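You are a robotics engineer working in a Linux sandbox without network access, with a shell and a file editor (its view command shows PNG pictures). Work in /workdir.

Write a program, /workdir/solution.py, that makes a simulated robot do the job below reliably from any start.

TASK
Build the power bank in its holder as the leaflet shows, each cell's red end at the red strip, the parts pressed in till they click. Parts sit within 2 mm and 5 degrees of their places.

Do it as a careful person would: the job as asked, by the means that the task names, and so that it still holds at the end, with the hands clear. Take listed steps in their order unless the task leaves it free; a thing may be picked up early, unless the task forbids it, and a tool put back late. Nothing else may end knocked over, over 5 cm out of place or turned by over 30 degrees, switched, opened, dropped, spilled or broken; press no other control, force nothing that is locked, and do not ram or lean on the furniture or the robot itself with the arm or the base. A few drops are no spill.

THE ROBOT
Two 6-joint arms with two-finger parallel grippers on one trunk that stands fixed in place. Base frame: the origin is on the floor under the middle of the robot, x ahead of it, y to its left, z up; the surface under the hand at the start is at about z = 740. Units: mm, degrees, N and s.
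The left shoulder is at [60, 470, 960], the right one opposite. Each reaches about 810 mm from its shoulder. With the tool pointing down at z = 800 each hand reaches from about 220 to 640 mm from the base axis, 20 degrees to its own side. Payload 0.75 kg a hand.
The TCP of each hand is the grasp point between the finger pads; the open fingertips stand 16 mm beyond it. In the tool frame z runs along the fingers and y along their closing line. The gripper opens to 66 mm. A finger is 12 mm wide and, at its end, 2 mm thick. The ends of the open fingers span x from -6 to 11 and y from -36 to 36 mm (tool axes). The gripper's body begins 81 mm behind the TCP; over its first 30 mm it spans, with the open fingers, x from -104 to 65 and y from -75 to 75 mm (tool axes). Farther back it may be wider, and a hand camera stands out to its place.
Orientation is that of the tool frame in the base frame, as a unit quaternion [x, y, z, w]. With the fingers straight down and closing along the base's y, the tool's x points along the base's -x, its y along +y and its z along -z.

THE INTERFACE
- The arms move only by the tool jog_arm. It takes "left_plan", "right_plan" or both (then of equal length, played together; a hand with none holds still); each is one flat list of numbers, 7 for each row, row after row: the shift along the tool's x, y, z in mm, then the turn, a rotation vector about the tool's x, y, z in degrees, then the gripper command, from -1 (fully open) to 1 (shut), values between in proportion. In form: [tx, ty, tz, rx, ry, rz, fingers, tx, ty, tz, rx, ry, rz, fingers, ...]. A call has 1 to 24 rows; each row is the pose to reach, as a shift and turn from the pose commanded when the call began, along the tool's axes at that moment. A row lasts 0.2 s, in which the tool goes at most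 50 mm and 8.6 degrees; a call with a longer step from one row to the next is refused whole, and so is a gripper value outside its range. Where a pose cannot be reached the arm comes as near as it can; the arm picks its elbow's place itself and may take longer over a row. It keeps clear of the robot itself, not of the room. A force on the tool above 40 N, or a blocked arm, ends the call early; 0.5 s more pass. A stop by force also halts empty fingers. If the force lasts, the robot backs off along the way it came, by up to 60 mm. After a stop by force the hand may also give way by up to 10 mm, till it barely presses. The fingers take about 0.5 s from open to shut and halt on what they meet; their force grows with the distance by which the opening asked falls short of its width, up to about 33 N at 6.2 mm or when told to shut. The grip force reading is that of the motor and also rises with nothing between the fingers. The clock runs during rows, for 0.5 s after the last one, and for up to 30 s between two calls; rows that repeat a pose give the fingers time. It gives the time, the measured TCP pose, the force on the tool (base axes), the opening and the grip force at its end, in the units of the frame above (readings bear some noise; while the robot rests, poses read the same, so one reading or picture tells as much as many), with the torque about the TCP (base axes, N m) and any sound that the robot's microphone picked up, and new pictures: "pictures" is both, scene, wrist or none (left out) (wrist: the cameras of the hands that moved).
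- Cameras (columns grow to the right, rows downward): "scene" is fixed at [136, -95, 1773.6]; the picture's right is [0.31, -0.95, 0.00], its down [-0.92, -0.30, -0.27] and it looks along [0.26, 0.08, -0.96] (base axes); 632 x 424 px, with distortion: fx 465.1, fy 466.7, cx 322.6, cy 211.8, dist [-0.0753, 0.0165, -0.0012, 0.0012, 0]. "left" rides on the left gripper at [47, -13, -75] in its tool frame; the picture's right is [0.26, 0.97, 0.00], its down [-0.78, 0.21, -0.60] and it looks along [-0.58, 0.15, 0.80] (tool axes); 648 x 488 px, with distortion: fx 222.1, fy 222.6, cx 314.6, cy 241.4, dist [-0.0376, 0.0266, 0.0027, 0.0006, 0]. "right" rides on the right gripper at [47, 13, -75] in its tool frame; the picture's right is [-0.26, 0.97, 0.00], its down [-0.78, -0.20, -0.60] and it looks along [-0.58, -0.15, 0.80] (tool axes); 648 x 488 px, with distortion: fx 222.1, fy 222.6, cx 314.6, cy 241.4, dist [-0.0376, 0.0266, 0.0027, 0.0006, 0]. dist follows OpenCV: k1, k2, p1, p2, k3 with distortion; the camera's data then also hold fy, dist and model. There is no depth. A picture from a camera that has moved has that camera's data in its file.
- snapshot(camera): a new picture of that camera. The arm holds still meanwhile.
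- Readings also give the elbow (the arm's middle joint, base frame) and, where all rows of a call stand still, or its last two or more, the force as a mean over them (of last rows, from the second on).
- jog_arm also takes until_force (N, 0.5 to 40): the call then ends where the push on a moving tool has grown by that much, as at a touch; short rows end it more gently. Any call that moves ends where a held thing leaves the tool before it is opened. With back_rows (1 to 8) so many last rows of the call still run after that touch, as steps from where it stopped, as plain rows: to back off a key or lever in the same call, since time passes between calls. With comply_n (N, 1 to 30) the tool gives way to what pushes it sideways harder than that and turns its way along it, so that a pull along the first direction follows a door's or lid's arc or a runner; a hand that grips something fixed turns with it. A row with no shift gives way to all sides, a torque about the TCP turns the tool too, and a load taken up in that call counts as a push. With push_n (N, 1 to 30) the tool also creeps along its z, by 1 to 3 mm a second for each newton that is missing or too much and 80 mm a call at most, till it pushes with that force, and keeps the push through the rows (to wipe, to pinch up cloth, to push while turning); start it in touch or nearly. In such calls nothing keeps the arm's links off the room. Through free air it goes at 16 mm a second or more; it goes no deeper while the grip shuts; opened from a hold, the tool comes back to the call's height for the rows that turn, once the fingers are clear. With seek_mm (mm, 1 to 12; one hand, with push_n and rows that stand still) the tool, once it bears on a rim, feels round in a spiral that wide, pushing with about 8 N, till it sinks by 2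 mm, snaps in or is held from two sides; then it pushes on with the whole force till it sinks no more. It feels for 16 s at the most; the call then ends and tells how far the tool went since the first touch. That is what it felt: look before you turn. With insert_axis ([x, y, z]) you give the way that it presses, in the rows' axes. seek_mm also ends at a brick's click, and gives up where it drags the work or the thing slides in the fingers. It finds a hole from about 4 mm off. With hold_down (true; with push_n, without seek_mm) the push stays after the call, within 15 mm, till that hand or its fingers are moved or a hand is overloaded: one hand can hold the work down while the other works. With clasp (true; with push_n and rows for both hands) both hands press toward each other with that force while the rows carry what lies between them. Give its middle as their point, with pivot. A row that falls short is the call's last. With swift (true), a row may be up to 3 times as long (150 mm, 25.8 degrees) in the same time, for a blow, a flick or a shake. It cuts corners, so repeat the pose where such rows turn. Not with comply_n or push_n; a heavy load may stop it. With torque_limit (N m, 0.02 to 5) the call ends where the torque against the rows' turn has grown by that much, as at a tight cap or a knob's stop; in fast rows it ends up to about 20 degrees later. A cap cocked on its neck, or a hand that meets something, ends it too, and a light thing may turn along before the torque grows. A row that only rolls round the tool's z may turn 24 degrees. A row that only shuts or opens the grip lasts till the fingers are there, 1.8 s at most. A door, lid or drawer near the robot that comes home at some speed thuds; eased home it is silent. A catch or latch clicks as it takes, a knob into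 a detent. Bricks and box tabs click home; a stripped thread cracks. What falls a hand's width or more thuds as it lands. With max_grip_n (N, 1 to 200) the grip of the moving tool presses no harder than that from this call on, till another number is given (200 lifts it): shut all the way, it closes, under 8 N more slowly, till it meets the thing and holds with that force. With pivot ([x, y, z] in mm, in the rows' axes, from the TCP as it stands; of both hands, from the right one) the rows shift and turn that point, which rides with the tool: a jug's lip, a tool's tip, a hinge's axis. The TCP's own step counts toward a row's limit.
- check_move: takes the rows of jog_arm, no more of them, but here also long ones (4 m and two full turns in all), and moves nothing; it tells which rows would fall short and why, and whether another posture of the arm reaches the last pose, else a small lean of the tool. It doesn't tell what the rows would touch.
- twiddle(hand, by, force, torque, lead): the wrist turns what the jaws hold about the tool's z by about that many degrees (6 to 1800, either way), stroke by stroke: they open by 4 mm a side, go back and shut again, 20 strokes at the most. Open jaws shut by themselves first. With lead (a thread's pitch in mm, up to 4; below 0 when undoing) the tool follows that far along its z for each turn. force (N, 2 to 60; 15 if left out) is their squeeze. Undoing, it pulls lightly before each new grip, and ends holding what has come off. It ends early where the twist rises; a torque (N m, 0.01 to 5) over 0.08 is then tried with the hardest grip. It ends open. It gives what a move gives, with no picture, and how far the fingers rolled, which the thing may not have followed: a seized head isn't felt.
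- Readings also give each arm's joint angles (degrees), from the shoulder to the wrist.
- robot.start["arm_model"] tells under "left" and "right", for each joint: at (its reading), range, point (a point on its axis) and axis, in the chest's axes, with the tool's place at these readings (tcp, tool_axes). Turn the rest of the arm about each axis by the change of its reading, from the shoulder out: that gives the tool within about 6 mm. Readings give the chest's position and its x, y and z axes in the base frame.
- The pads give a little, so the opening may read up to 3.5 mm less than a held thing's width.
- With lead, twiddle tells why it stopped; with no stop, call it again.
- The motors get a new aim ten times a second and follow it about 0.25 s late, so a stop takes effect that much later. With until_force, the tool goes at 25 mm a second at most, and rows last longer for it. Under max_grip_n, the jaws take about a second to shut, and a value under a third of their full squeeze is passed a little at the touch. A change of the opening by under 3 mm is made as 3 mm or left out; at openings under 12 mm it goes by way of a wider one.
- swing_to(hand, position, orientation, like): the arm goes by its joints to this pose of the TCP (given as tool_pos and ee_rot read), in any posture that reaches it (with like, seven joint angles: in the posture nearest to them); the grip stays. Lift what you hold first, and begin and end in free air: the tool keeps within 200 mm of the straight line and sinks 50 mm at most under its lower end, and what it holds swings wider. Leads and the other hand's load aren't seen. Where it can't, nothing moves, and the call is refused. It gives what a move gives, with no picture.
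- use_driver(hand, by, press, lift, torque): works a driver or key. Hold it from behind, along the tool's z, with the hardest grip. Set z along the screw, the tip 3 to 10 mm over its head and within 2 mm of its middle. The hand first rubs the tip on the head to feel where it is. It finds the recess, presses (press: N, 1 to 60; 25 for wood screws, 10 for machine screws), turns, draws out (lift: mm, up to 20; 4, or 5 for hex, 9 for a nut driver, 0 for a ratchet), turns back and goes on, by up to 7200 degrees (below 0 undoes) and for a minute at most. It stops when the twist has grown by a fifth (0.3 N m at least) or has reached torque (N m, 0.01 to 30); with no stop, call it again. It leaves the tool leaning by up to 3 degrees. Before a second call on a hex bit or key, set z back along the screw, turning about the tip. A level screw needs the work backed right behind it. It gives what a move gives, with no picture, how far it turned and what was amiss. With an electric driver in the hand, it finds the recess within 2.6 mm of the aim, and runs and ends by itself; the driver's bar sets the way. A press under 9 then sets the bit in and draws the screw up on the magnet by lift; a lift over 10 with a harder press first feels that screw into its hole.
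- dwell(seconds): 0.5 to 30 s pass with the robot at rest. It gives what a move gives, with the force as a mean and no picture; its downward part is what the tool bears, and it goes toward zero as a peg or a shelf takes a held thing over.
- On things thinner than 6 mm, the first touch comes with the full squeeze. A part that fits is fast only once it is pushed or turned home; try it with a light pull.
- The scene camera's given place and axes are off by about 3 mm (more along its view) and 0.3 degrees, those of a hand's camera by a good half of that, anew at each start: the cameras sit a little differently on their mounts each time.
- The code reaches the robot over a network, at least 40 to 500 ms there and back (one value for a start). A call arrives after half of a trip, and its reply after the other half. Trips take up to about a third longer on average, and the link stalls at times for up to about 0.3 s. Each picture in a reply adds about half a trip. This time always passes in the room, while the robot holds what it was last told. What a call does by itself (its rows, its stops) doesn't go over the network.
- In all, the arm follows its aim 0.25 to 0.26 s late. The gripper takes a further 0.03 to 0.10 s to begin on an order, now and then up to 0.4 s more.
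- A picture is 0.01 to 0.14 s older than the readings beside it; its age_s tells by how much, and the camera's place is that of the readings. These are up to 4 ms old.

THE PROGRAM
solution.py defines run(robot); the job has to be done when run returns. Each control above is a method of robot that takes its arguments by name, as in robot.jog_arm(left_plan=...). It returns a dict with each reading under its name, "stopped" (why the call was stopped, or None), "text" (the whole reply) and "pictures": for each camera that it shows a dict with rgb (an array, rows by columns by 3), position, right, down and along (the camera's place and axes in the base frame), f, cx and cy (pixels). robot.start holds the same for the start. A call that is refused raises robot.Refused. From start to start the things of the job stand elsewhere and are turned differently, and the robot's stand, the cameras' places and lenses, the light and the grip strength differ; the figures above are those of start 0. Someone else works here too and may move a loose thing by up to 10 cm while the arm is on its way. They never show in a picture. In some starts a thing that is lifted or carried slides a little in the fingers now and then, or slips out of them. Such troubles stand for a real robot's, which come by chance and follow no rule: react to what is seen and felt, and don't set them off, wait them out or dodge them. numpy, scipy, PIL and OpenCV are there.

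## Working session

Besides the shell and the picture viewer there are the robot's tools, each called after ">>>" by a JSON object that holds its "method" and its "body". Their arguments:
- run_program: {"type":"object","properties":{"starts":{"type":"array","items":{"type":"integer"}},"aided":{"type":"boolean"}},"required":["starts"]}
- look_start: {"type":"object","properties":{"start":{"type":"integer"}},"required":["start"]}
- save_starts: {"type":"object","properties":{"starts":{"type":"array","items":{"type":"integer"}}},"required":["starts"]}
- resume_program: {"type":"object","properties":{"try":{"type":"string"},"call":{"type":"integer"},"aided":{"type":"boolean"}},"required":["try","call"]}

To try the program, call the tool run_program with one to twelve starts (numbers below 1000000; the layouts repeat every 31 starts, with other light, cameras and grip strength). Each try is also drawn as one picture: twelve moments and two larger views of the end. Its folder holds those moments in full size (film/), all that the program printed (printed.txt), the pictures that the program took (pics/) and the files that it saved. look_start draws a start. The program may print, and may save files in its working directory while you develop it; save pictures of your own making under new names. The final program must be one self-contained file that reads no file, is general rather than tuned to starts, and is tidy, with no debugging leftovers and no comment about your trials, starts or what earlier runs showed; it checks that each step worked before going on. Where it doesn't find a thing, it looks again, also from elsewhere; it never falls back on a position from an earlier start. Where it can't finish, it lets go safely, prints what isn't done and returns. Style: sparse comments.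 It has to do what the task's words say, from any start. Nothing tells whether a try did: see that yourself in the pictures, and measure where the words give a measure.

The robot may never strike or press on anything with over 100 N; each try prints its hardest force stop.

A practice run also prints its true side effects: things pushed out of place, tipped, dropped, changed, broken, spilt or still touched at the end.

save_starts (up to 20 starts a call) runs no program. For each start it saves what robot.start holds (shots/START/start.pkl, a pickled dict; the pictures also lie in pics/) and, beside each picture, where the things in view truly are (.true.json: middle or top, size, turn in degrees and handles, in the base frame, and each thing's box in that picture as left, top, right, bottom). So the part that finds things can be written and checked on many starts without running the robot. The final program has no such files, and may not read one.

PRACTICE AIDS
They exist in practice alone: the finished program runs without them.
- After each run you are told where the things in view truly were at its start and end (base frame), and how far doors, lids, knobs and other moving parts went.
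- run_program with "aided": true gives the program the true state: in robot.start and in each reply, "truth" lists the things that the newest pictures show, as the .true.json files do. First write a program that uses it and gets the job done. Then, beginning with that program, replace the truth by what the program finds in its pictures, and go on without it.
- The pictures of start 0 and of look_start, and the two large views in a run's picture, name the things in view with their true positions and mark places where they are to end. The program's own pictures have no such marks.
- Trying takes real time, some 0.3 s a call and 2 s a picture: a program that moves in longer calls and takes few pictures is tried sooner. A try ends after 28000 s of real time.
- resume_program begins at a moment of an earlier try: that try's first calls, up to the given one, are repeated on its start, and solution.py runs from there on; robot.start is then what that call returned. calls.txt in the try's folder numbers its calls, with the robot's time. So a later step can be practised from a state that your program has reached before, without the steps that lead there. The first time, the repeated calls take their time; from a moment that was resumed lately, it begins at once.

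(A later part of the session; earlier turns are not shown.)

```bash
cd /workdir && cat src/d_arm.py src/g_plan.py
```

```text
# ---------------------------------------------------------------- the arms

SHOULDER = np.array([60, 470, 960.0])
UPPER, KINK, FORE, HAND = 305.85, 11.227, 300.0, 199.8
MOUNTS = {'left': pose((47.08, -12.48, -75.46), turn((-31.173, -23.963, 72.406))),
          'right': pose((46.97, 12.46, -76.13), turn((-25.712, -33.354, 100.766)))}
LOWEST, HIGHEST = np.array([-120, -60, 28, -110, 10, -168]), np.array([120, 69.3, 160, 110, 118, 168])
STIFFNESS = np.array([0.75, 4.6, 3.96, 1.36, 0.65, 0.18])  # N m for each degree
PLAY = np.array([0.28, 0.78, 0.5, 0.18, 0.22, 0.35])  # degrees by which friction holds each joint back
ERROR_SIZES = np.r_[1, 1.5, 1.5, 3, 3, 3, 1e-3, 0.15, 0.3, 0.5, 0.7, 1e-3, 1, 1, 1.5, 0.3, 0.3, 0.3]
TIP = np.array([2.75, 0, 16])
OPEN = 66.0


class Setback(Exception):
    """A step did not work and has to be tried anew."""


class GiveUp(Exception):
    """The job cannot go on."""


class Link:
    """The robot's controls, with an ear for parts that click home or pop out again."""

    def __init__(self, robot):
        self.robot, self.start, self.clicks, self.mark = robot, robot.start, 0, 0

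    def call(self, control, **arguments):
        try:
            reply = getattr(self.robot, control)(**arguments)
        except self.robot.Refused as refusal:
            raise Setback(refusal) from None
        heard = str(reply.get('heard'))
        self.clicks += heard.count('snap') + heard.count('click') - heard.count('pop')
        return reply

    def listen(self):
        self.mark = self.clicks

    @property
    def clicked(self):
        return self.clicks > self.mark


def spin(axis, degrees):
    c, s = np.cos(np.radians(degrees)), np.sin(np.radians(degrees))
    i, j = (axis + 1) % 3, (axis + 2) % 3
    R = np.zeros(np.shape(degrees) + (3, 3))
    R[..., axis, axis], R[..., i, i], R[..., j, j], R[..., j, i], R[..., i, j] = 1, c, c, s, -s
    return R


def linkage(shoulder, q):
    """A point on each joint's axis, the axes and the tool's pose, for one or many rows of joint angles."""
    q = np.moveaxis(np.asarray(q, float), -1, 0)
    waist = spin(2, q[0])
    elbow = shoulder + UPPER * (waist @ spin(1, q[1] + KINK))[..., 2]
    fore = waist @ spin(1, q[1] + q[2]) @ spin(2, q[3])
    wrist = elbow + FORE * fore[..., 2]
    T = np.zeros(q.shape[1:] + (4, 4))
    T[..., :3, :3] = fore @ spin(1, q[4]) @ spin(2, q[5])
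    T[..., :3, 3], T[..., 3, 3] = wrist + HAND * T[..., :3, 2], 1
    points = np.stack(np.broadcast_arrays(shoulder, shoulder, elbow, wrist, wrist, wrist), -2)
    axes = np.stack([waist[..., 2], waist[..., 1], waist[..., 1], fore[..., 2], fore[..., 1], T[..., :3, 2]], -2)
    return points, axes, T


def angles(shoulder, T):
    """The joint angles for one or many poses of the tool; beyond its reach the arm is straight."""
    w = T[..., :3, 3] - HAND * T[..., :3, 2] - shoulder
    d = norm(w)
    waist, slope = np.degrees(np.arctan2(w[..., 1], w[..., 0])), np.degrees(np.arccos(w[..., 2] / d))
    upper = slope - np.degrees(np.arccos(np.clip((UPPER ** 2 + d * d - FORE ** 2) / (2 * UPPER * d), -1, 1)))
    fore = slope + np.degrees(np.arccos(np.clip((FORE ** 2 + d * d - UPPER ** 2) / (2 * FORE * d), -1, 1)))
    M = np.swapaxes(spin(2, waist) @ spin(1, fore), -1, -2) @ T[..., :3, :3]
    wrist = np.degrees([np.arctan2(M[..., 1, 2], M[..., 0, 2]), np.arccos(np.clip(M[..., 2, 2], -1, 1)),
                        np.arctan2(M[..., 2, 1], -M[..., 2, 0])])
    return np.stack([waist, upper - KINK, fore - upper + KINK, *wrist], -1)


def weight_torques(points, axes, T):
    elbow, wrist = points[..., 2, :], points[..., 3, :]
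    masses = ((0.8, (points[..., 0, :] + elbow) / 2, 1), (0.75, (elbow + wrist) / 2, 2), (1.0, T[..., :3, :] @ (15, 0, -120, 1), 5))
    return sum((np.cross(at[..., None, :] - points, -0.0098 * kg * Z) * axes).sum(-1) * (np.arange(6) <= last)
               for kg, at, last in masses)


class Arm:
    """One arm: where it truly is, and how far its aim must lead for its soft, sticky joints to follow."""

    def __init__(self, link, side):
        self.link, self.side = link, side
        self.sign = 1 if side == 'left' else -1
        self.shoulder = SHOULDER * (1, self.sign, 1)
        self.mount, self.error = MOUNTS[side], np.zeros(len(ERROR_SIZES))
        self.local = np.eye(4)  # what a close look adds to the calibration, good till the arm travels on
        self.play = np.c_[np.zeros(6), PLAY]
        self.play_doubt = np.tile(np.diag([0.3, 0.12]) ** 2, (6, 1, 1))
        self.ways, self.push = np.zeros(6), np.zeros(3)
        self.read(link.start)
        self.aim, self.grip, self.gain = self.q - self.sag(self.q), OPEN, np.ones(3)
        self.held = self.hold = self.width = None

    def read(self, reply):
        self.reply, self.opening = reply, reply[self.side + '_opening']
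        q = np.delete(np.array(reply[self.side + '_joint angles'], float), 2) * (-self.sign, 1, 1, -self.sign, 1, -self.sign)
        points, axes, T = linkage(self.shoulder, q)
        R = Rotation.from_quat(reply[self.side + '_ee_rot']).as_matrix()
        J = np.r_[np.radians(np.cross(axes, T[:3, 3] - points).T), 1.5 * axes.T, 1.5 * np.eye(6)]
        miss = np.r_[reply[self.side + '_tool_pos'] - T[:3, 3], 1.5 * turn_of(R @ T[:3, :3].T), np.zeros(6)]
        self.q = q + np.linalg.lstsq(J, miss, rcond=None)[0]

    def tool_at(self, q, error=None):
        e = self.error if error is None else error
        bent = q + e[:6] + e[6:12] * weight_torques(*linkage(self.shoulder, q))
        return self.local @ linkage(self.shoulder, bent)[2] @ pose(e[12:15])

    def camera_at(self, q, error=None):
        e = self.error if error is None else error
        return self.tool_at(q, e) @ turned(self.mount, e[15:], TIP)

    def joints_for(self, T):
        q = angles(self.shoulder, inv(self.local) @ T @ pose(-self.error[12:15])) - self.error[:6]
        return q - self.error[6:12] * weight_torques(*linkage(self.shoulder, q))

    @property
    def tool(self):
        return self.tool_at(self.q)

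    @property
    def tip(self):
        return apply(self.tool, TIP)

    def sag(self, q):
        weight = (0, 0.145, 0, 0, 0.5, 0) * weight_torques(*linkage(self.shoulder, q))
        return self.play[:, 0] + (0, -0.05, 0.5, 0, 0.05, 0) + weight - self.give(q, self.push)

    def give(self, q, force, at=TIP):
        """How far the joints' aims must lead for a point of the tool to push with a force."""
        points, axes, T = linkage(self.shoulder, q)
        return (np.cross(apply(T, at)[..., None, :] - points, np.asarray(force)[..., None, :] / 1000) * axes).sum(-1) / STIFFNESS

    def leads(self, path):
        """The aims that take the joints along a path, and the way each joint goes last."""
        path = np.vstack([self.q, path])
        ways = np.clip(np.diff(path, axis=0) / 0.02, -1, 1)
        ways = np.vstack([ways[0], ways])
        return path - self.sag(path) + ways * self.play[:, 1], ways[-1]

    def learn(self, before):
        """Takes in how far each joint fell short of its aim in a free move."""
        travel, ways = np.abs(self.q - before), self.ways
        drift = 0.03 + 0.008 * min(travel[:5].sum(), 25)
        miss = self.q - self.aim - self.sag(self.q) + ways * self.play[:, 1]
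        noise = 0.09 + np.array([0, 0.03, 0.07, 0, 0.04, 0]) / np.tan(np.radians(np.clip(self.q[2] - KINK, 10, 90))) ** 2
        for j in range(6):
            P = self.play_doubt[j] = self.play_doubt[j] + np.diag([drift, drift / 10]) ** 2
            h = np.array([1, -ways[j]])
            if abs(ways[j]) == 1 and travel[j] > 0.1:
                gain = P @ h / (h @ P @ h + noise[j] ** 2)
                self.play[j] += gain * np.clip(miss[j], -1, 1)
                self.play_doubt[j] = P - np.outer(gain, h @ P)
        self.play[:, 1] = np.clip(self.play[:, 1], 0.03, 1.3)

    def line(self, T, step=10, start=None):
        """Joint angles along the straight way of the tool to a pose, slower toward the end."""
        start = self.tool if start is None else start
        far, angle = gap(start, T)
        u = np.linspace(0, 1, int(max(far / step, angle / 5)) + 3)[1:]
        return self.joints_for(np.array([blend(start, T, v) for v in 1 - (1 - u) ** 1.5]))

    def steady(self):
        """Sets the aim outright to where the arm stands, since a stop may have changed it unnoticed."""
        aim = self.q - self.sag(self.q)
        T = linkage(self.shoulder, aim)[2]
        like = np.insert(aim * (-self.sign, 1, 1, -self.sign, 1, -self.sign), 2, 0)
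        with contextlib.suppress(Setback):
            self.read(self.link.call('swing_to', hand=self.side, position=T[:3, 3].tolist(), like=like.tolist(),
                                     orientation=Rotation.from_matrix(T[:3, :3]).as_quat().tolist()))
            self.aim = self.q if self.reply['stopped'] else aim


def hand(T, opening, fitted=False):
    """The two fingers and the gripper's body."""
    return [Body(shape, T @ pose(Y * side * np.clip(opening, 0, OPEN) / 2), fitted) for shape, side in zip(FINGERS, SIDES)] + \
           [Body(PALM, T, False)]


def send(aims, pictures='none'):
    """Plays rows of joint aims for one arm or both, cut up so that the robot accepts them."""
    arms = list(aims)
    rows = np.stack([np.vstack([arm.aim, aims[arm]]) for arm in arms], 1)
    if np.abs(np.diff(rows, axis=0)).max() > 180:
        raise Setback('a joint would pass its end')
    rows[1:] += np.maximum(KINK + 15.5 - rows[1:, :, 2:3], 0) * (0, -0.5, 1, 0, -0.5, 0)  # a straighter elbow is refused
    poses = [linkage(arm.shoulder, rows[:, k])[2] for k, arm in enumerate(arms)]
    steps = np.max([[max(np.divide(gap(A, B), (44, 7.8))) for A, B in zip(P, P[1:])] for P in poses], 0)
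    steps = np.maximum(steps, np.abs(np.diff(rows, axis=0)).max((1, 2)) / 12)
    rows = np.vstack([np.linspace(a, b, int(n) + 2)[1:] for a, b, n in zip(rows, rows[1:], steps)])
    for start in range(0, len(rows), 24):
        now, plans = rows[start:start + 24], {}
        for k, arm in enumerate(arms):
            relative = inv(linkage(arm.shoulder, arm.aim)[2]) @ linkage(arm.shoulder, now[:, k])[2]
            fingers = np.full(len(now), 1 - 2 * np.clip(arm.grip / OPEN, 0, 1))
            plans[arm.side + '_plan'] = np.c_[relative[:, :3, 3], turn_of(relative), fingers].ravel().tolist()
        reply = arms[0].link.call('jog_arm', **plans, pictures=pictures if start + 24 >= len(rows) else 'none')
        cut = reply['stopped'] or next((key for key in reply if 'out of reach' in key), None)
        for k, arm in enumerate(arms):
            arm.read(reply)
            arm.aim = arm.q if cut else now[-1, k]
        if cut:
            raise Setback(cut)
    return reply


def move(paths, pictures='none', free=True, wait=1):
    """Takes arms along their joint paths."""
    before, aims = {arm: arm.q for arm in paths}, {}
    rows = max(len(np.reshape(path, (-1, 6))) for path in paths.values()) + 1 + wait
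    for arm, path in paths.items():
        lead, arm.ways = arm.leads(np.reshape(path, (-1, 6)))
        aims[arm] = np.vstack([lead] + [lead[-1]] * (rows - len(lead)))
    reply = send(aims, pictures)
    for arm in paths if free else []:
        if gap(arm.tool, arm.tool_at(np.reshape(paths[arm], (-1, 6))[-1]))[0] > 35:
            arm.steady()
            raise Setback('an arm is off its way')
        arm.learn(before[arm])
    return reply


# ---------------------------------------------------------------- planning how a part gets to its place

LEG = 6.0
LEANS = np.array([0, -5, 5, -10, 10, -16, 16])


class Step:
    """One arm with one grip, and the pose of the part at which it is taken or left."""

    def __init__(self, what, arm, grip, width, T, lean=0, taker=None):
        self.what, self.arm, self.grip, self.width, self.T, self.lean, self.taker = what, arm, grip, width, T, lean, taker


def nosed(T, angle):
    """A pose with its far end tipped down."""
    return turned(T, Y * angle, T[:3, 3])


def leaned(tools, angle):
    """Tool poses tipped sideways about their tips."""
    tips = apply(tools, TIP)
    R = Rotation.from_rotvec(unit(np.cross(Z, tools[..., :3, 1])).reshape(-1, 3) * angle, degrees=True).as_matrix()
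    R = R.reshape(tools.shape[:-2] + (3, 3)) @ tools[..., :3, :3]
    return pose(tips - R @ TIP, R)


class Planner:
    """Finds the cheapest chain of grips, with rests on the lid and handovers in the air, from a part to its place."""

    def __init__(self, bench, part, seat):
        self.bench, self.part, kind = bench, part, part.kind
        self.grips, self.widths, own = kind.grips, kind.widths, kind.costs
        self.bearer = next((arm for arm in bench.arms if arm.held is part), None)
        if self.bearer:
            self.grips, self.widths, own = np.r_[self.grips, [inv(self.bearer.hold)]], np.r_[self.widths, self.bearer.width], np.r_[own, -3]
        lid = bench.named('lid')
        yaws = range(0, 360, 20)
        rests = [resting(part.shape, lid.T @ flat(0, y, 0, yaw) @ rest, lid.T[2, 3] + 13) for y in (-30, 15, 55) for rest in kind.rests
                 for yaw in (yaws[:1] if part.name == 'button' and abs(rest[2, 2]) > 0.5 else yaws)
                 if part.name != 'cell' or abs(np.sin(np.radians(yaw))) < 0.7]
        self.poses = np.array([part.T, nosed(seat, kind.nose / 2)] + rests)[:, None] @ part.symmetries
        floors = np.array([part.foot, TABLE] + [lid.T[2, 3] + 13] * len(rests))
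        self.cost = np.stack([self.effort(arm, self.poses[:, :, None] @ self.grips, floors[:, None, None]) for arm in bench.arms], 2)
        firsts = np.array([np.stack([self.effort(arm, leaned(self.poses[0, :, None] @ self.grips, lean), part.foot) for arm in bench.arms], 1) +
                           abs(lean) / 2.5 + 20 * (kind.thin and abs(lean) > 12) for lean in LEANS])
        self.cost[0], self.leans = firsts.min(0), LEANS[firsts.argmin(0)]
        self.cost[1] = 2 * self.cost[1] + np.abs(apply(self.grips, TIP)[:, 0]) / 8 + 12 * (np.abs(apply(self.grips, TIP)[:, 0]) > 18) * (part.name == 'cell')
        self.cost += own
        self.checked, self.hop = set(), np.full((2, len(own), len(own)), np.inf)
        if kind.shape.radius > 30:
            rolls = (-45, 0, 45) if kind.thin else (0,)
            self.airs = np.array([flat(x, y, 850, yaw) @ pose(rotation=turn(X * roll))
                                  for x in (370, 430) for y in (-70, 0, 70) for yaw in range(0, 360, 30) for roll in rolls])
            self.air = np.array([self.effort(arm, self.airs[:, None] @ self.grips, TABLE) for arm in bench.arms])
            normals = np.array([turn(Y * a) @ X for a in range(-40, 41, 8)] + [unit(X + t * (Y - Z)) for t in np.arange(-2, 2.1, 0.25)])
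            spans = np.array([np.vstack([apply(b.T, b.shape.points) for b in hand(g, max(w + 9, 20))]) for g, w in zip(self.grips, self.widths)]) @ normals.T
            apart = (spans.min(1)[:, None] - spans.max(1)).max(2)
            hop = functools.reduce(np.minimum, (left[:, None] + right for left, right in zip(*self.air)))
            hop += np.where(np.maximum(apart, apart.T) > 10, LEG, np.inf)
            self.hop = np.array([hop, hop.T])

    def effort(self, arm, tools, floor):
        """The cost of each pose of the tool, as far as that can be told without looking at the things around it."""
        up = tools[..., 2, :]
        tips = np.min([up[..., :3] @ (x, 0, 16) for x in (-2.2, 7.7)], 0) + up[..., 3] - np.abs(up[..., 1]) * (self.widths / 2 + 6)
        palm = (up[..., :3] @ PALM.points.T).min(-1) + up[..., 3]
        ok = (tips > floor + 0.7) & (palm > TABLE + 16) & (up[..., 2] < -0.5)
        T, cost = tools[ok], np.full(ok.shape, np.inf)
        tilt = np.degrees(np.arccos(-T[:, 2, 2].clip(-1, 1)))
        slant = np.degrees(np.arccos(T[:, 2, :3] @ unit(arm.mount[:3, 3] - TIP)))
        cost[ok] = self.bench.strain(arm, T) + (tilt / 36) ** 2 + (slant / 55) ** 2 + \
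            (T[:, 2, 1] / 0.25) ** 2 + np.maximum(TABLE + 30 - palm[ok], 0) / 8
        return cost

    def fits(self, k, s, a, g):
        """Checks a grip against the things around a pose and adds the cost of a tight fit; false if that is news."""
        if (k, s, a, g) in self.checked:
            return True
        T, around = leaned(self.poses[k, s] @ self.grips[g], self.leans[s, a, g] * (k == 0)), self.bench.obstacles(self.part)
        if k == 1:
            drop = drop_for(self.bench, self.part, T, self.widths[g], 3 * (g == len(self.part.kind.grips)))
            extra = np.inf if drop is None else drop / (4 if self.part.name == 'cell' else 1)
        else:
            bodies = [hand(shifted(T, Z * up), self.widths[g] + self.part.kind.room) for up in (0, 12)]
            room = min(min(clearance(b[:2], around), clearance(b[2:], around, 10) - 4) for b in bodies)
            extra = np.inf if room < 0.5 else (6 - room) ** 2 / 6
        self.checked.add((k, s, a, g))
        self.cost[k, s, a, g] += extra
        return extra < 0.3

    def plan(self):
        """The steps to the part's place, or None."""
        while True:
            cost = self.cost.min(1)
            holding = [cost[1]]
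            for _ in range(3):
                lying = (cost[2:] + holding[-1]).min((1, 2), initial=np.inf)
                rested = (cost[2:] + lying[:, None, None] + LEG).min(0, initial=np.inf)
                holding.append(np.minimum.reduce([cost[1], rested, (self.hop + holding[-1][::-1, None]).min(2)]))
            steps, uses = [], []

            def use(what, k, a, g):
                s = self.cost[k, :, a, g].argmin()
                uses.append((k, s, a, g))
                steps.append(Step(what, self.bench.arms[a], self.grips[g], self.widths[g], self.poses[k, s], self.leans[s, a, g] * (k == 0)))

            def take(k, then):
                a, g = np.unravel_index((cost[k] + then).argmin(), then.shape)
                use('pick', k, a, g)
                return a, g
            a, g = (self.bench.arms.index(self.bearer), len(self.grips) - 1) if self.bearer else take(0, holding[-1])
            if not np.isfinite(holding[-1][a, g] + (0 if self.bearer else cost[0, a, g])):
                return None
            for then in holding[-2::-1]:
                rested = cost[2:, a, g] + (cost[2:] + then).min((1, 2), initial=np.inf) + LEG
                passed = self.hop[a, g] + then[1 - a]
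                if cost[1, a, g] <= min(rested.min(initial=np.inf), passed.min()):
                    break
                if rested.min(initial=np.inf) < passed.min():
                    use('rest', rested.argmin() + 2, a, g)
                    a, g = take(rested.argmin() + 2, then)
                else:
                    h = passed.argmin()
                    T = self.airs[(self.air[a, :, g] + self.air[1 - a, :, h]).argmin()]
                    taker = Step('take', self.bench.arms[1 - a], self.grips[h], self.widths[h], T)
                    steps.append(Step('pass', self.bench.arms[a], self.grips[g], self.widths[g], T, taker=taker))
                    a, g = 1 - a, h
            use('seat', 1, a, g)
            if all([self.fits(*u) for u in uses]):
                return steps


def drop_for(bench, part, T, width, more=0):
    """How far above its place a part has to be let go for the fingers to have room."""
    around = bench.obstacles(part)
    for drop in np.arange(0, part.kind.drop + more + 0.1, 1.0):
        bodies = hand(shifted(T, Z * drop), width + 2)
        if clearance(bodies[:2], around, 2) > 0.3 and clearance(bodies[2:], around) > 4:
            return drop
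    return None
```

```bash
cd /workdir && cat src/f_bench.py
```

```text
# ---------------------------------------------------------------- the bench: what is where, and moving about

PARK = np.array([0, -10, 115, 0, 65, 0.0])
DOWN = np.diag([-1.0, 1, -1])
BEHIND = Shape([Solid([(x + 0.4 * z, y, z) for x in (215, 400) for y in (-600, 900) for z in (0, 300)], PALE, True)], 400)
STANCES = np.array([[[turn(Z * swing) @ turn(-Y * tilt) @ DOWN @ turn(Z * roll) for roll in range(0, 360, 15)]
                     for tilt in range(0, 55, 3)] for swing in range(-60, 61, 15)])
BESIDE = Shape([box(-300, 215, 530, 900, 0, 90, PALE, True)], 400)


def strain(q):
    """How awkward a posture is; endless where the joints do not allow it."""
    _, shoulder, elbow, forearm, wrist, roll = np.moveaxis(q, -1, 0)
    points, _, T = linkage(np.zeros(3), q)
    (x, y, _), (back_x, back_y, back_z) = np.moveaxis(points[..., 3, :], -1, 0), np.moveaxis(T[..., :3, :] @ (-104, 0, -96, 1), -1, 0)
    from_body = np.min([(np.hypot(x + SHOULDER[0], SHOULDER[1] - abs(y)) - 200) / 2.5, (x - 115) / 2,
                        np.maximum(back_x - 135, back_z + 130), np.hypot(back_x, back_y) - 150], 0)
    excesses = ((58 - elbow) / 12, (42 - elbow) / 3, (28 - wrist) / 8, (shoulder - 62) / 4, (abs(roll) - 158) / 8, abs(forearm) / 70,
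                (22 - from_body) / 4)
    return np.where(((q > LOWEST) & (q < HIGHEST)).all(-1) & (from_body > 0), (np.maximum(excesses, 0) ** 2).sum(0), np.inf)


def pointed(arm, tip, tilt, roll=0.0, swing=0.0):
    """The tool with its tips at a point, leaning away from the shoulder."""
    R = turn(Z * (heading(np.asarray(tip) - arm.shoulder) + swing)) @ turn(-Y * tilt) @ DOWN @ turn(Z * (roll + swing))
    return pose(tip - R @ TIP, R)


def lowest(bodies):
    return min(apply(b.T, b.shape.points)[:, 2].min() for b in bodies)


def has_room(part, things):
    """False where a find coincides with a known thing."""
    others = [b for b in things if b.shape not in TRAYS or part.shape in TRAYS]
    return clearance([part], others, 1) > -5 and all(b.distances(part.middle[None], 1)[0] > 0 for b in others)


class Bench:
    def __init__(self, robot):
        self.link = Link(robot)
        self.arms = [Arm(self.link, side) for side in ('left', 'right')]
        self.holder, self.shell = (Body(SHAPES[name], flat(520, 0, TABLE, 0)) for name in ('holder', 'shell'))
        self.parts, self.stands, self.sightings, self.tried, self.witness = [], [], [], [], None

    def other(self, arm):
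        return self.arms[arm is self.arms[0]]

    def named(self, name):
        return next((p for p in self.parts if p.name == name), None)

    def things(self, but=None):
        return [self.holder, self.shell] + [p for p in self.parts if p is not but and all(p is not arm.held for arm in self.arms)]

    def landmarks(self, part=None):
        """The things to steer by at the holder, first the one that takes a part."""
        marks = [self.shell, self.holder] + [p for p in self.parts if p.seated]
        return sorted(marks, key=lambda b: not (part and part.name in SOCKETS and b.shape is SHAPES['charger']))

    def obstacles(self, but=None):
        return self.things(but) + self.stands + [Body(BEHIND, self.holder.T), Body(BESIDE, self.holder.T)]

    def on_mat(self, points):
        """Which points lie well within the table's edges."""
        return (np.abs(points[..., :2] - self.holder.T[:2, 3]) < (185, 290)).all(-1)

    def strain(self, arm, T):
        """How awkward poses of the tool are, the more so where they have been tried before."""
        tries = sum((a is arm) & (norm(T[:, :3, 3] - P[:3, 3]) < 25) & ((T[:, :3, :3] * P[:3, :3]).sum((1, 2)) > 2.88) for a, P in self.tried)
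        return np.maximum(strain(arm.joints_for(T)), strain(arm.joints_for(shifted(T, Z * 15)))) + 2 * tries ** 2

    def loaded(self, arm, T):
        return hand(T, max(arm.opening, arm.grip)) + ([Body(arm.held.shape, T @ arm.hold)] if arm.held else [])

    def way(self, arm, q):
        """A joint path to q that arches over what is in between."""
        around = self.obstacles() + self.loaded(self.other(arm), self.other(arm).tool)

        def room(posture):
            bodies = self.loaded(arm, arm.tool_at(posture))
            return min(clearance(bodies, around, 20), lowest(bodies) - TABLE - 14)
        ends = room(arm.q) - 2, room(q) - 2
        far, angle = gap(arm.tool, arm.tool_at(q))
        u = np.linspace(0, 1, int(max(far / 30, angle / 6, np.abs(q - arm.q).max() / 6)) + 4)[1:]
        u = (u + u * u * (3 - 2 * u)) / 2
        need = np.minimum(18, np.minimum(ends[0] + 2 * far * u, ends[1] + 2 * far * (1 - u)))
        best = None
        for lift, fold in ((0, 0), (3, 0), (6, 0), (10, 4), (15, 10), (22, 20), (32, 30)):
            path = arm.q + np.outer(u, q - arm.q) + np.outer(np.sin(np.pi * u).clip(0) ** 0.7, (0, -lift - fold / 2, fold, 0, 0, 0))
            worst = min(room(p) - n for p, n in zip(path, need))
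            if best is None or worst > best[0]:
                best = worst, path
            if worst >= 0:
                break
        return best[1]

    def travel(self, arm, goal, pictures='none'):
        q = arm.joints_for(goal) if np.ndim(goal) == 2 else goal
        if not np.isfinite(strain(q)):
            raise Setback('a pose is out of reach')
        if norm(arm.tool_at(q)[:3, 3] - arm.tool[:3, 3]) > 90:
            arm.local = np.eye(4)
        try:
            move({arm: self.way(arm, q)}, pictures, wait=2)
        except Setback:
            self.tried += [(arm, arm.tool_at(q))] * 2
            raise

    def park(self, arm):
        self.witness = None
        q = np.r_[PARK[:5], np.clip(arm.q[5], -150, 150)]
        if np.abs(q - arm.q).max() > 5:
            self.travel(arm, q)

    def viewpoint(self, arm, target, distance, direction, busy=()):
        """The cost and the posture at which the camera sees a point clear of the fingers, looking about along a direction."""
        R = np.tile(turn(Z * heading(target - arm.shoulder)) @ STANCES[::2, ::3].reshape(-1, 3, 3), (3, 1, 1))
        rays, farther = R @ arm.mount[:3, :3] @ unit(np.array([0, -0.4, 1])), np.repeat([0, 20, 45], len(R) // 3)
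        T = pose(target - rays * (distance + farther)[:, None] - R @ arm.mount[:3, 3], R)
        q, around = arm.joints_for(T), self.obstacles()
        cost = self.strain(arm, T) + (norm(rays - unit(direction)) / 0.25) ** 2 + np.abs(q - arm.q).max(1) / 100 + farther / 20
        outline = np.vstack([apply(b.T, b.shape.points) for b in hand(np.eye(4), arm.grip)])
        cost[(T[:, 2, :3] @ outline.T).min(1) + T[:, 2, 3] < TABLE + 22] = np.inf
        for k in np.argsort(cost)[:200]:
            bodies = hand(T[k], arm.grip)
            if np.isfinite(cost[k]) and clearance(bodies, around, 11) > 10 and clearance(bodies, busy, 26) > 25:
                return cost[k], q[k]
        return np.inf, None

    def view(self, arm):
        other = self.other(arm)
        if arm.side not in arm.reply.get('pictures', {}) or arm.reply['t'] < other.reply['t']:
            reply = self.link.call('snapshot', camera=arm.side)
            arm.reply = dict(arm.reply, t=max(arm.reply['t'], other.reply['t']), pictures=reply['pictures'])
        hands = hand(arm.tool, arm.opening)[:2] + hand(other.tool, other.opening)
        view = View(arm.reply['pictures'][arm.side], arm.camera_at(arm.q), arm.gain, hands)
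        arm.gain, view.arm, view.q = view.gain, arm, arm.q
        return view

    def look(self, target, distance, direction=-Z, arms=None):
        """A view of a point, taken by the arm that does it best."""
        arms = arms or [arm for arm in self.arms if not arm.held]
        options = [(*self.viewpoint(arm, np.array(target, float), distance, direction), arm) for arm in arms]
        _, q, arm = min(options, key=lambda option: option[0] + 2 * (option[2].q[1] < 0))
        if q is None:
            raise Setback('no posture gives a view')
        self.park(self.other(arm))
        self.travel(arm, q, 'wrist')
        return self.view(arm)

    def scene(self, fitted):
        """All things, with only the given ones fitted."""
        for arm in self.arms:
            if arm.held:
                arm.held.T = arm.tool @ arm.hold
        bodies = [self.holder, self.shell] + self.parts
        for body in bodies:
            body.fitted = body in fitted
        return bodies

    # ------------------------------------------------------------ calibration

    def find_mount(self, arm):
        """Finds the camera's place on the hand from the outlines of the fingers."""
        views = []
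        for arm.grip in (24, 45, OPEN):
            send({arm: [arm.aim] * 3}, 'wrist')
            views.append(View(arm.reply['pictures'][arm.side], arm.mount, fingers=hand(np.eye(4), arm.opening, True)[:2]))
        Fit([(view, []) for view in views], [freedom(views, arm.mount[:3, 3], 2, 0.2)], (12, 5, 3))
        arm.mount = views[0].T

    def find_holder(self):
        for arm, y in itertools.product(self.arms, (0, 120, -120)):
            view = self.look((490, y, TABLE), 290, arms=[arm])
            view.cover([])
            kind = KINDS['holder']
            places = candidates(kind, kind.lies, [view], [], lambda p: norm(p[:, :2] - (500, 0)) < 300, 3)
            if self.sight(arm, [flat(*T[:2, 3], TABLE, heading(T[:3, 0])) for T in places]):
                self.holder.T = view.T @ self.sightings[0][2]
                self.holder.T = flat(*self.holder.T[:2, 3], TABLE, heading(self.holder.T[:3, 0]))
                return self.calibrate()
        raise GiveUp('the holder was not found')

    def sight(self, arm, guesses=None):
        """Fits the holder in the arm's picture, to learn from it where the arm truly is."""
        view, place, fits = self.view(arm), self.holder.T, []
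        starts = {mover: mover.T for mover in [view] + view.fingers}
        size, reaches = ((2.5, 0.8), (12, 5, 3)) if guesses is None else ((10, 3), (30, 12, 6, 3))
        for T in [place] if guesses is None else [G @ pose(Y * bays * 22) for G in guesses for bays in range(-2, 3)]:
            self.holder.T = self.shell.T = T
            fit = Fit([(view, self.scene([self.holder, self.shell]))],
                      [freedom(list(starts), arm.tip, *size), freedom([self.shell], self.shell.middle, (0.4, 0.4, 0), (0, 0, 0.2))], reaches)
            if share(self.holder) > 0.5 and self.holder.support + self.shell.support > 300:
                fits.append((share(self.holder) + share(self.shell), self.sighting(fit, view)))
            for mover, start in starts.items():
                mover.T = start
        self.holder.T = self.shell.T = place
        if fits:
            self.sightings.append(max(fits, key=lambda fit: fit[0])[1])
        return bool(fits)

    def sighting(self, fit, view):
        doubt = fit.doubt(view, self.holder.middle) + np.diag([0.3] * 3 + [0.15] * 3) ** 2
        return view.arm, view.q, inv(view.T) @ self.holder.T, np.linalg.inv(np.linalg.cholesky(doubt))

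    def sight_afar(self, views):
        """Carries the calibration farther out by way of the trays and the lid."""
        for name in ('short tray', 'long tray', 'lid'):
            self.seek(name, views)
        for part in self.parts:
            part.T = flat(*part.T[:3, 3], heading(part.T[:3, 0]))
        bodies = self.scene(self.things())
        freedoms = [freedom([view] + view.fingers, view.T[:3, 3], 4, 1) for view in views]
        for view, free in zip(views, freedoms):
            Fit([(view, bodies)], [free], (14, 6))
        freedoms += [freedom([p], p.middle, (5, 5, 3 * (p.shape not in TRAYS)), (0, 0, 2)) for p in self.parts]
        fit, before = Fit([(view, bodies) for view in views], freedoms, (7, 5, 3), 400), self.holder.T
        self.sightings += [self.sighting(fit, view) for view in views]
        self.calibrate()
        for mover in self.parts + views + [finger for view in views for finger in view.fingers]:
            mover.T = self.holder.T @ inv(before) @ mover.T

    def calibrate(self):
        """Adjusts the arms' errors and the holder's place to all sightings of the holder."""
        count, start = len(ERROR_SIZES), self.holder.T
        groups = [[np.array(column) for column in zip(*(s[1:] for s in self.sightings if s[0] is arm))] for arm in self.arms]

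        def holder_at(x):
            return start @ flat(30 * x[-3], 30 * x[-2], 0, 5 * x[-1])

        def misses(x):
            found = [x]
            for k, (arm, group) in enumerate(zip(self.arms, groups)):
                if group:
                    q, relative, weight = group
                    E = arm.camera_at(q, x[k * count:(k + 1) * count] * ERROR_SIZES) @ relative @ inv(holder_at(x))
                    miss = np.c_[apply(E, self.holder.middle) - self.holder.middle, turn_of(E)]
                    found.append((weight @ miss[..., None]).ravel())
            return np.concatenate(found)
        x = np.r_[np.concatenate([arm.error / ERROR_SIZES for arm in self.arms]), 0, 0, 0]
        for _ in range(3):
            r = misses(x)
            J = np.array([(misses(x + 1e-3 * d) - r) / 1e-3 for d in np.eye(len(x))]).T
            w = np.where(np.arange(len(r)) < len(x), 1, (1 + (r / 4) ** 2) ** -0.25)
            x = x - np.linalg.lstsq(J * w[:, None], r * w, rcond=None)[0]
        for k, arm in enumerate(self.arms):
            arm.error = x[k * count:(k + 1) * count] * ERROR_SIZES
        self.holder.T = self.shell.T = holder_at(x)

    def tour(self, arm):
        """Looks at the holder in several postures."""
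        self.park(self.other(arm))
        stops = (-150, 0, 130), (-90, 30, 90), (-30, -30, 110), (30, 25, 90), (90, -30, 80), (150, 10, 100)
        for roll, swing, height in stops[::1 if arm.q[5] < 0 else -1]:
            tip = self.holder.middle + Z * (height - 15) - unit(self.holder.middle - arm.shoulder) * (1, 1, 0) * (20 + 60 * (abs(roll) < 60))
            options = np.array([arm.joints_for(pointed(arm, tip, tilt, roll, swing * s)) for tilt in range(10, 55, 5) for s in (1, 0.5, 0)])
            cost = strain(options) + np.arange(len(options)) * 0.1 + np.arange(len(options)) % 3
            if np.isfinite(cost.min()):
                self.travel(arm, options[cost.argmin()], 'wrist')
                if self.sight(arm, [self.holder.T] if sum(s[0] is arm for s in self.sightings) < 3 else None):
                    self.calibrate()

    # ------------------------------------------------------------ keeping track of the loose things

    def region(self, name):
        """Where on the table a kind of thing is looked for; the neighbour's kit and the leaflet lie beyond."""
        x, y = self.holder.T[:2, 3]
        return lambda p: (p[:, 0] > 240) & (p[:, 0] < x + 210) & (p[:, 1] > y - 470) & (p[:, 1] < y + (540 if name == 'cell' else 345))

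    def take_stock(self, views):
        """Checks the known things against the views and looks in them for the missing ones."""
        for part in [p for p in self.things()[2:] if not p.seated]:
            others, T = self.things(part), part.T
            for view in views:
                view.cover(others)
            if part.kind.marks.agreement(T[None], views)[1][0] > 0.5:
                refine(part, views, others, 2)
                if part.score < 0.35:
                    self.parts.remove(part)
        for name in list(KINDS)[1:]:
            self.seek(name, views)

    def seek(self, name, views):
        kind, (tray, rack) = KINDS[name], RACKS.get(name, (None, None))
        while wanted := kind.count - sum(p.name == name for p in self.parts):
            found = search(name, views, self.things(), None, hints=[p.T @ rack for p in self.parts if p.name == tray])
            count = len(self.parts)
            for lies in [kind.lies[:2]] + [LEANING] * (name == 'cell'):
                found = found or [p for p in search(name, views, self.things(), self.region(name), wanted, lies) if has_room(p, self.things())]
            for part in found:
                if len(self.parts) < count + wanted and has_room(part, self.things()):
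                    self.parts.append(part)
            if len(self.parts) == count:
                return

    def examine(self, part):
        """Looks closely at a part, from several sides where its top has to be told; false if it is not there."""
        kind, others, middle = part.kind, self.things(part), part.middle
        facing = part.T[:3, 1] * (1, 1, 0) * np.sign(part.T[0, 1]) * kind.thin
        view = self.look(middle, 105 + part.shape.radius / 2, facing - Z)
        found = search(part.name, [view], others, lambda p: norm((p - middle)[:, :2]) < 25 + part.shape.radius / 2, hints=[part.T])
        if found and 'strip' in part.name:  # its contacts look alike
            found = search(part.name, [view], others, None, hints=[found[0].T @ pose(X * shift) for shift in (0, -22, 22, -44, 44)])
        if not found or not has_room(found[0], [p for p in self.parts if p.seated and p.name == part.name]):
            return False
        part.T = found[0].T
        level = min((z for z in levels_of(others) if borne(part.middle[None, :2], others, z)[0]), key=lambda z: abs(z - part.foot), default=part.foot)
        if kind.small or (kind.thin or part.name == 'cell') and abs(part.T[2, 0]) < 0.04 and part.foot < level + 6 * kind.thin:
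            part.T = lowered(part, view, level)
        if kind.thin:
            fits = [fit_ends(part.name, T, view, others, depth) for T in (part.T, found[0].T) for depth in (0.5, 3)]
            part.T = max(fits, key=lambda fit: fit.score - 0.02 * abs(fit.foot - level)).T
        if part.name in ('torch', 'gauge'):
            self.find_top(part, view, level)
        return True

    def find_top(self, part, view, level):
        """Tells by looks from several sides which way round a block lies."""
        kind, others, yaw = part.kind, self.things(part), heading(max(part.T[:2, :3].T, key=norm))
        ways = [Part(part.name, flat(0, 0, 0, yaw + quarter) @ lie) for lie in kind.lies for quarter in range(0, 360, 90)]
        ways = [w for k, w in enumerate(ways) if all(gap(kind.likes(v.T, w.T), w.T)[1] > 5 for v in ways[:k])]
        (totals, outlines, signs), faced = np.zeros((3, len(ways))), []
        for way in ways:
            way.T = shifted(way.T, part.middle - way.middle)
            way.T = lowered(way, view, level)
        while True:
            for k, way in enumerate(ways):
                refine(way, [view], others, 2.5, (14, 6, 3))
                totals[k] += way.score - 0.2 * (way.T[2, 2] < -0.5)
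                outlines[k] += share(way)
                signs[k] += top_shown(way, view)
                way.T = lowered(way, view, level)
            signs[outlines < 0.8 * outlines.max()] = 0  # a face in deep shade may look like the display
            order = np.argsort(-totals - 1.5 * signs)
            part.T = ways[order[0]].T
            if len(faced) > 3 or faced and signs[order[0]] > 0.5:
                return
            sides = [ways[k].T[:3, 2] * (1, 1, 0) for k in order] + [X, Y, -X, -Y]
            faced.append(next(unit(s) for s in sides if norm(s) > 0.5 and all(unit(s) @ f < 0.7 for f in faced)))
            view = self.look(part.middle, 105, -faced[-1] - Z)
            view.cover(others)

    def look_round(self, point):
        self.take_stock([self.look(point, 190, np.r_[slant, -1]) for slant in ((0.5, 0.3), (0, -0.3))])

    def survey(self, slant=(0, 0)):
        views = []
        for arm, (x, y) in itertools.product(self.arms, ((110, 40), (90, 230), (-120, 260), (-140, 40))):
            arm.grip = arm.grip if arm.held else OPEN
            with contextlib.suppress(Setback):
                views.append(self.look(self.holder.T[:3, 3] + (x, y * arm.sign, 0), 230, np.r_[slant, -1], None if arm.held else [arm]))
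        return views
```

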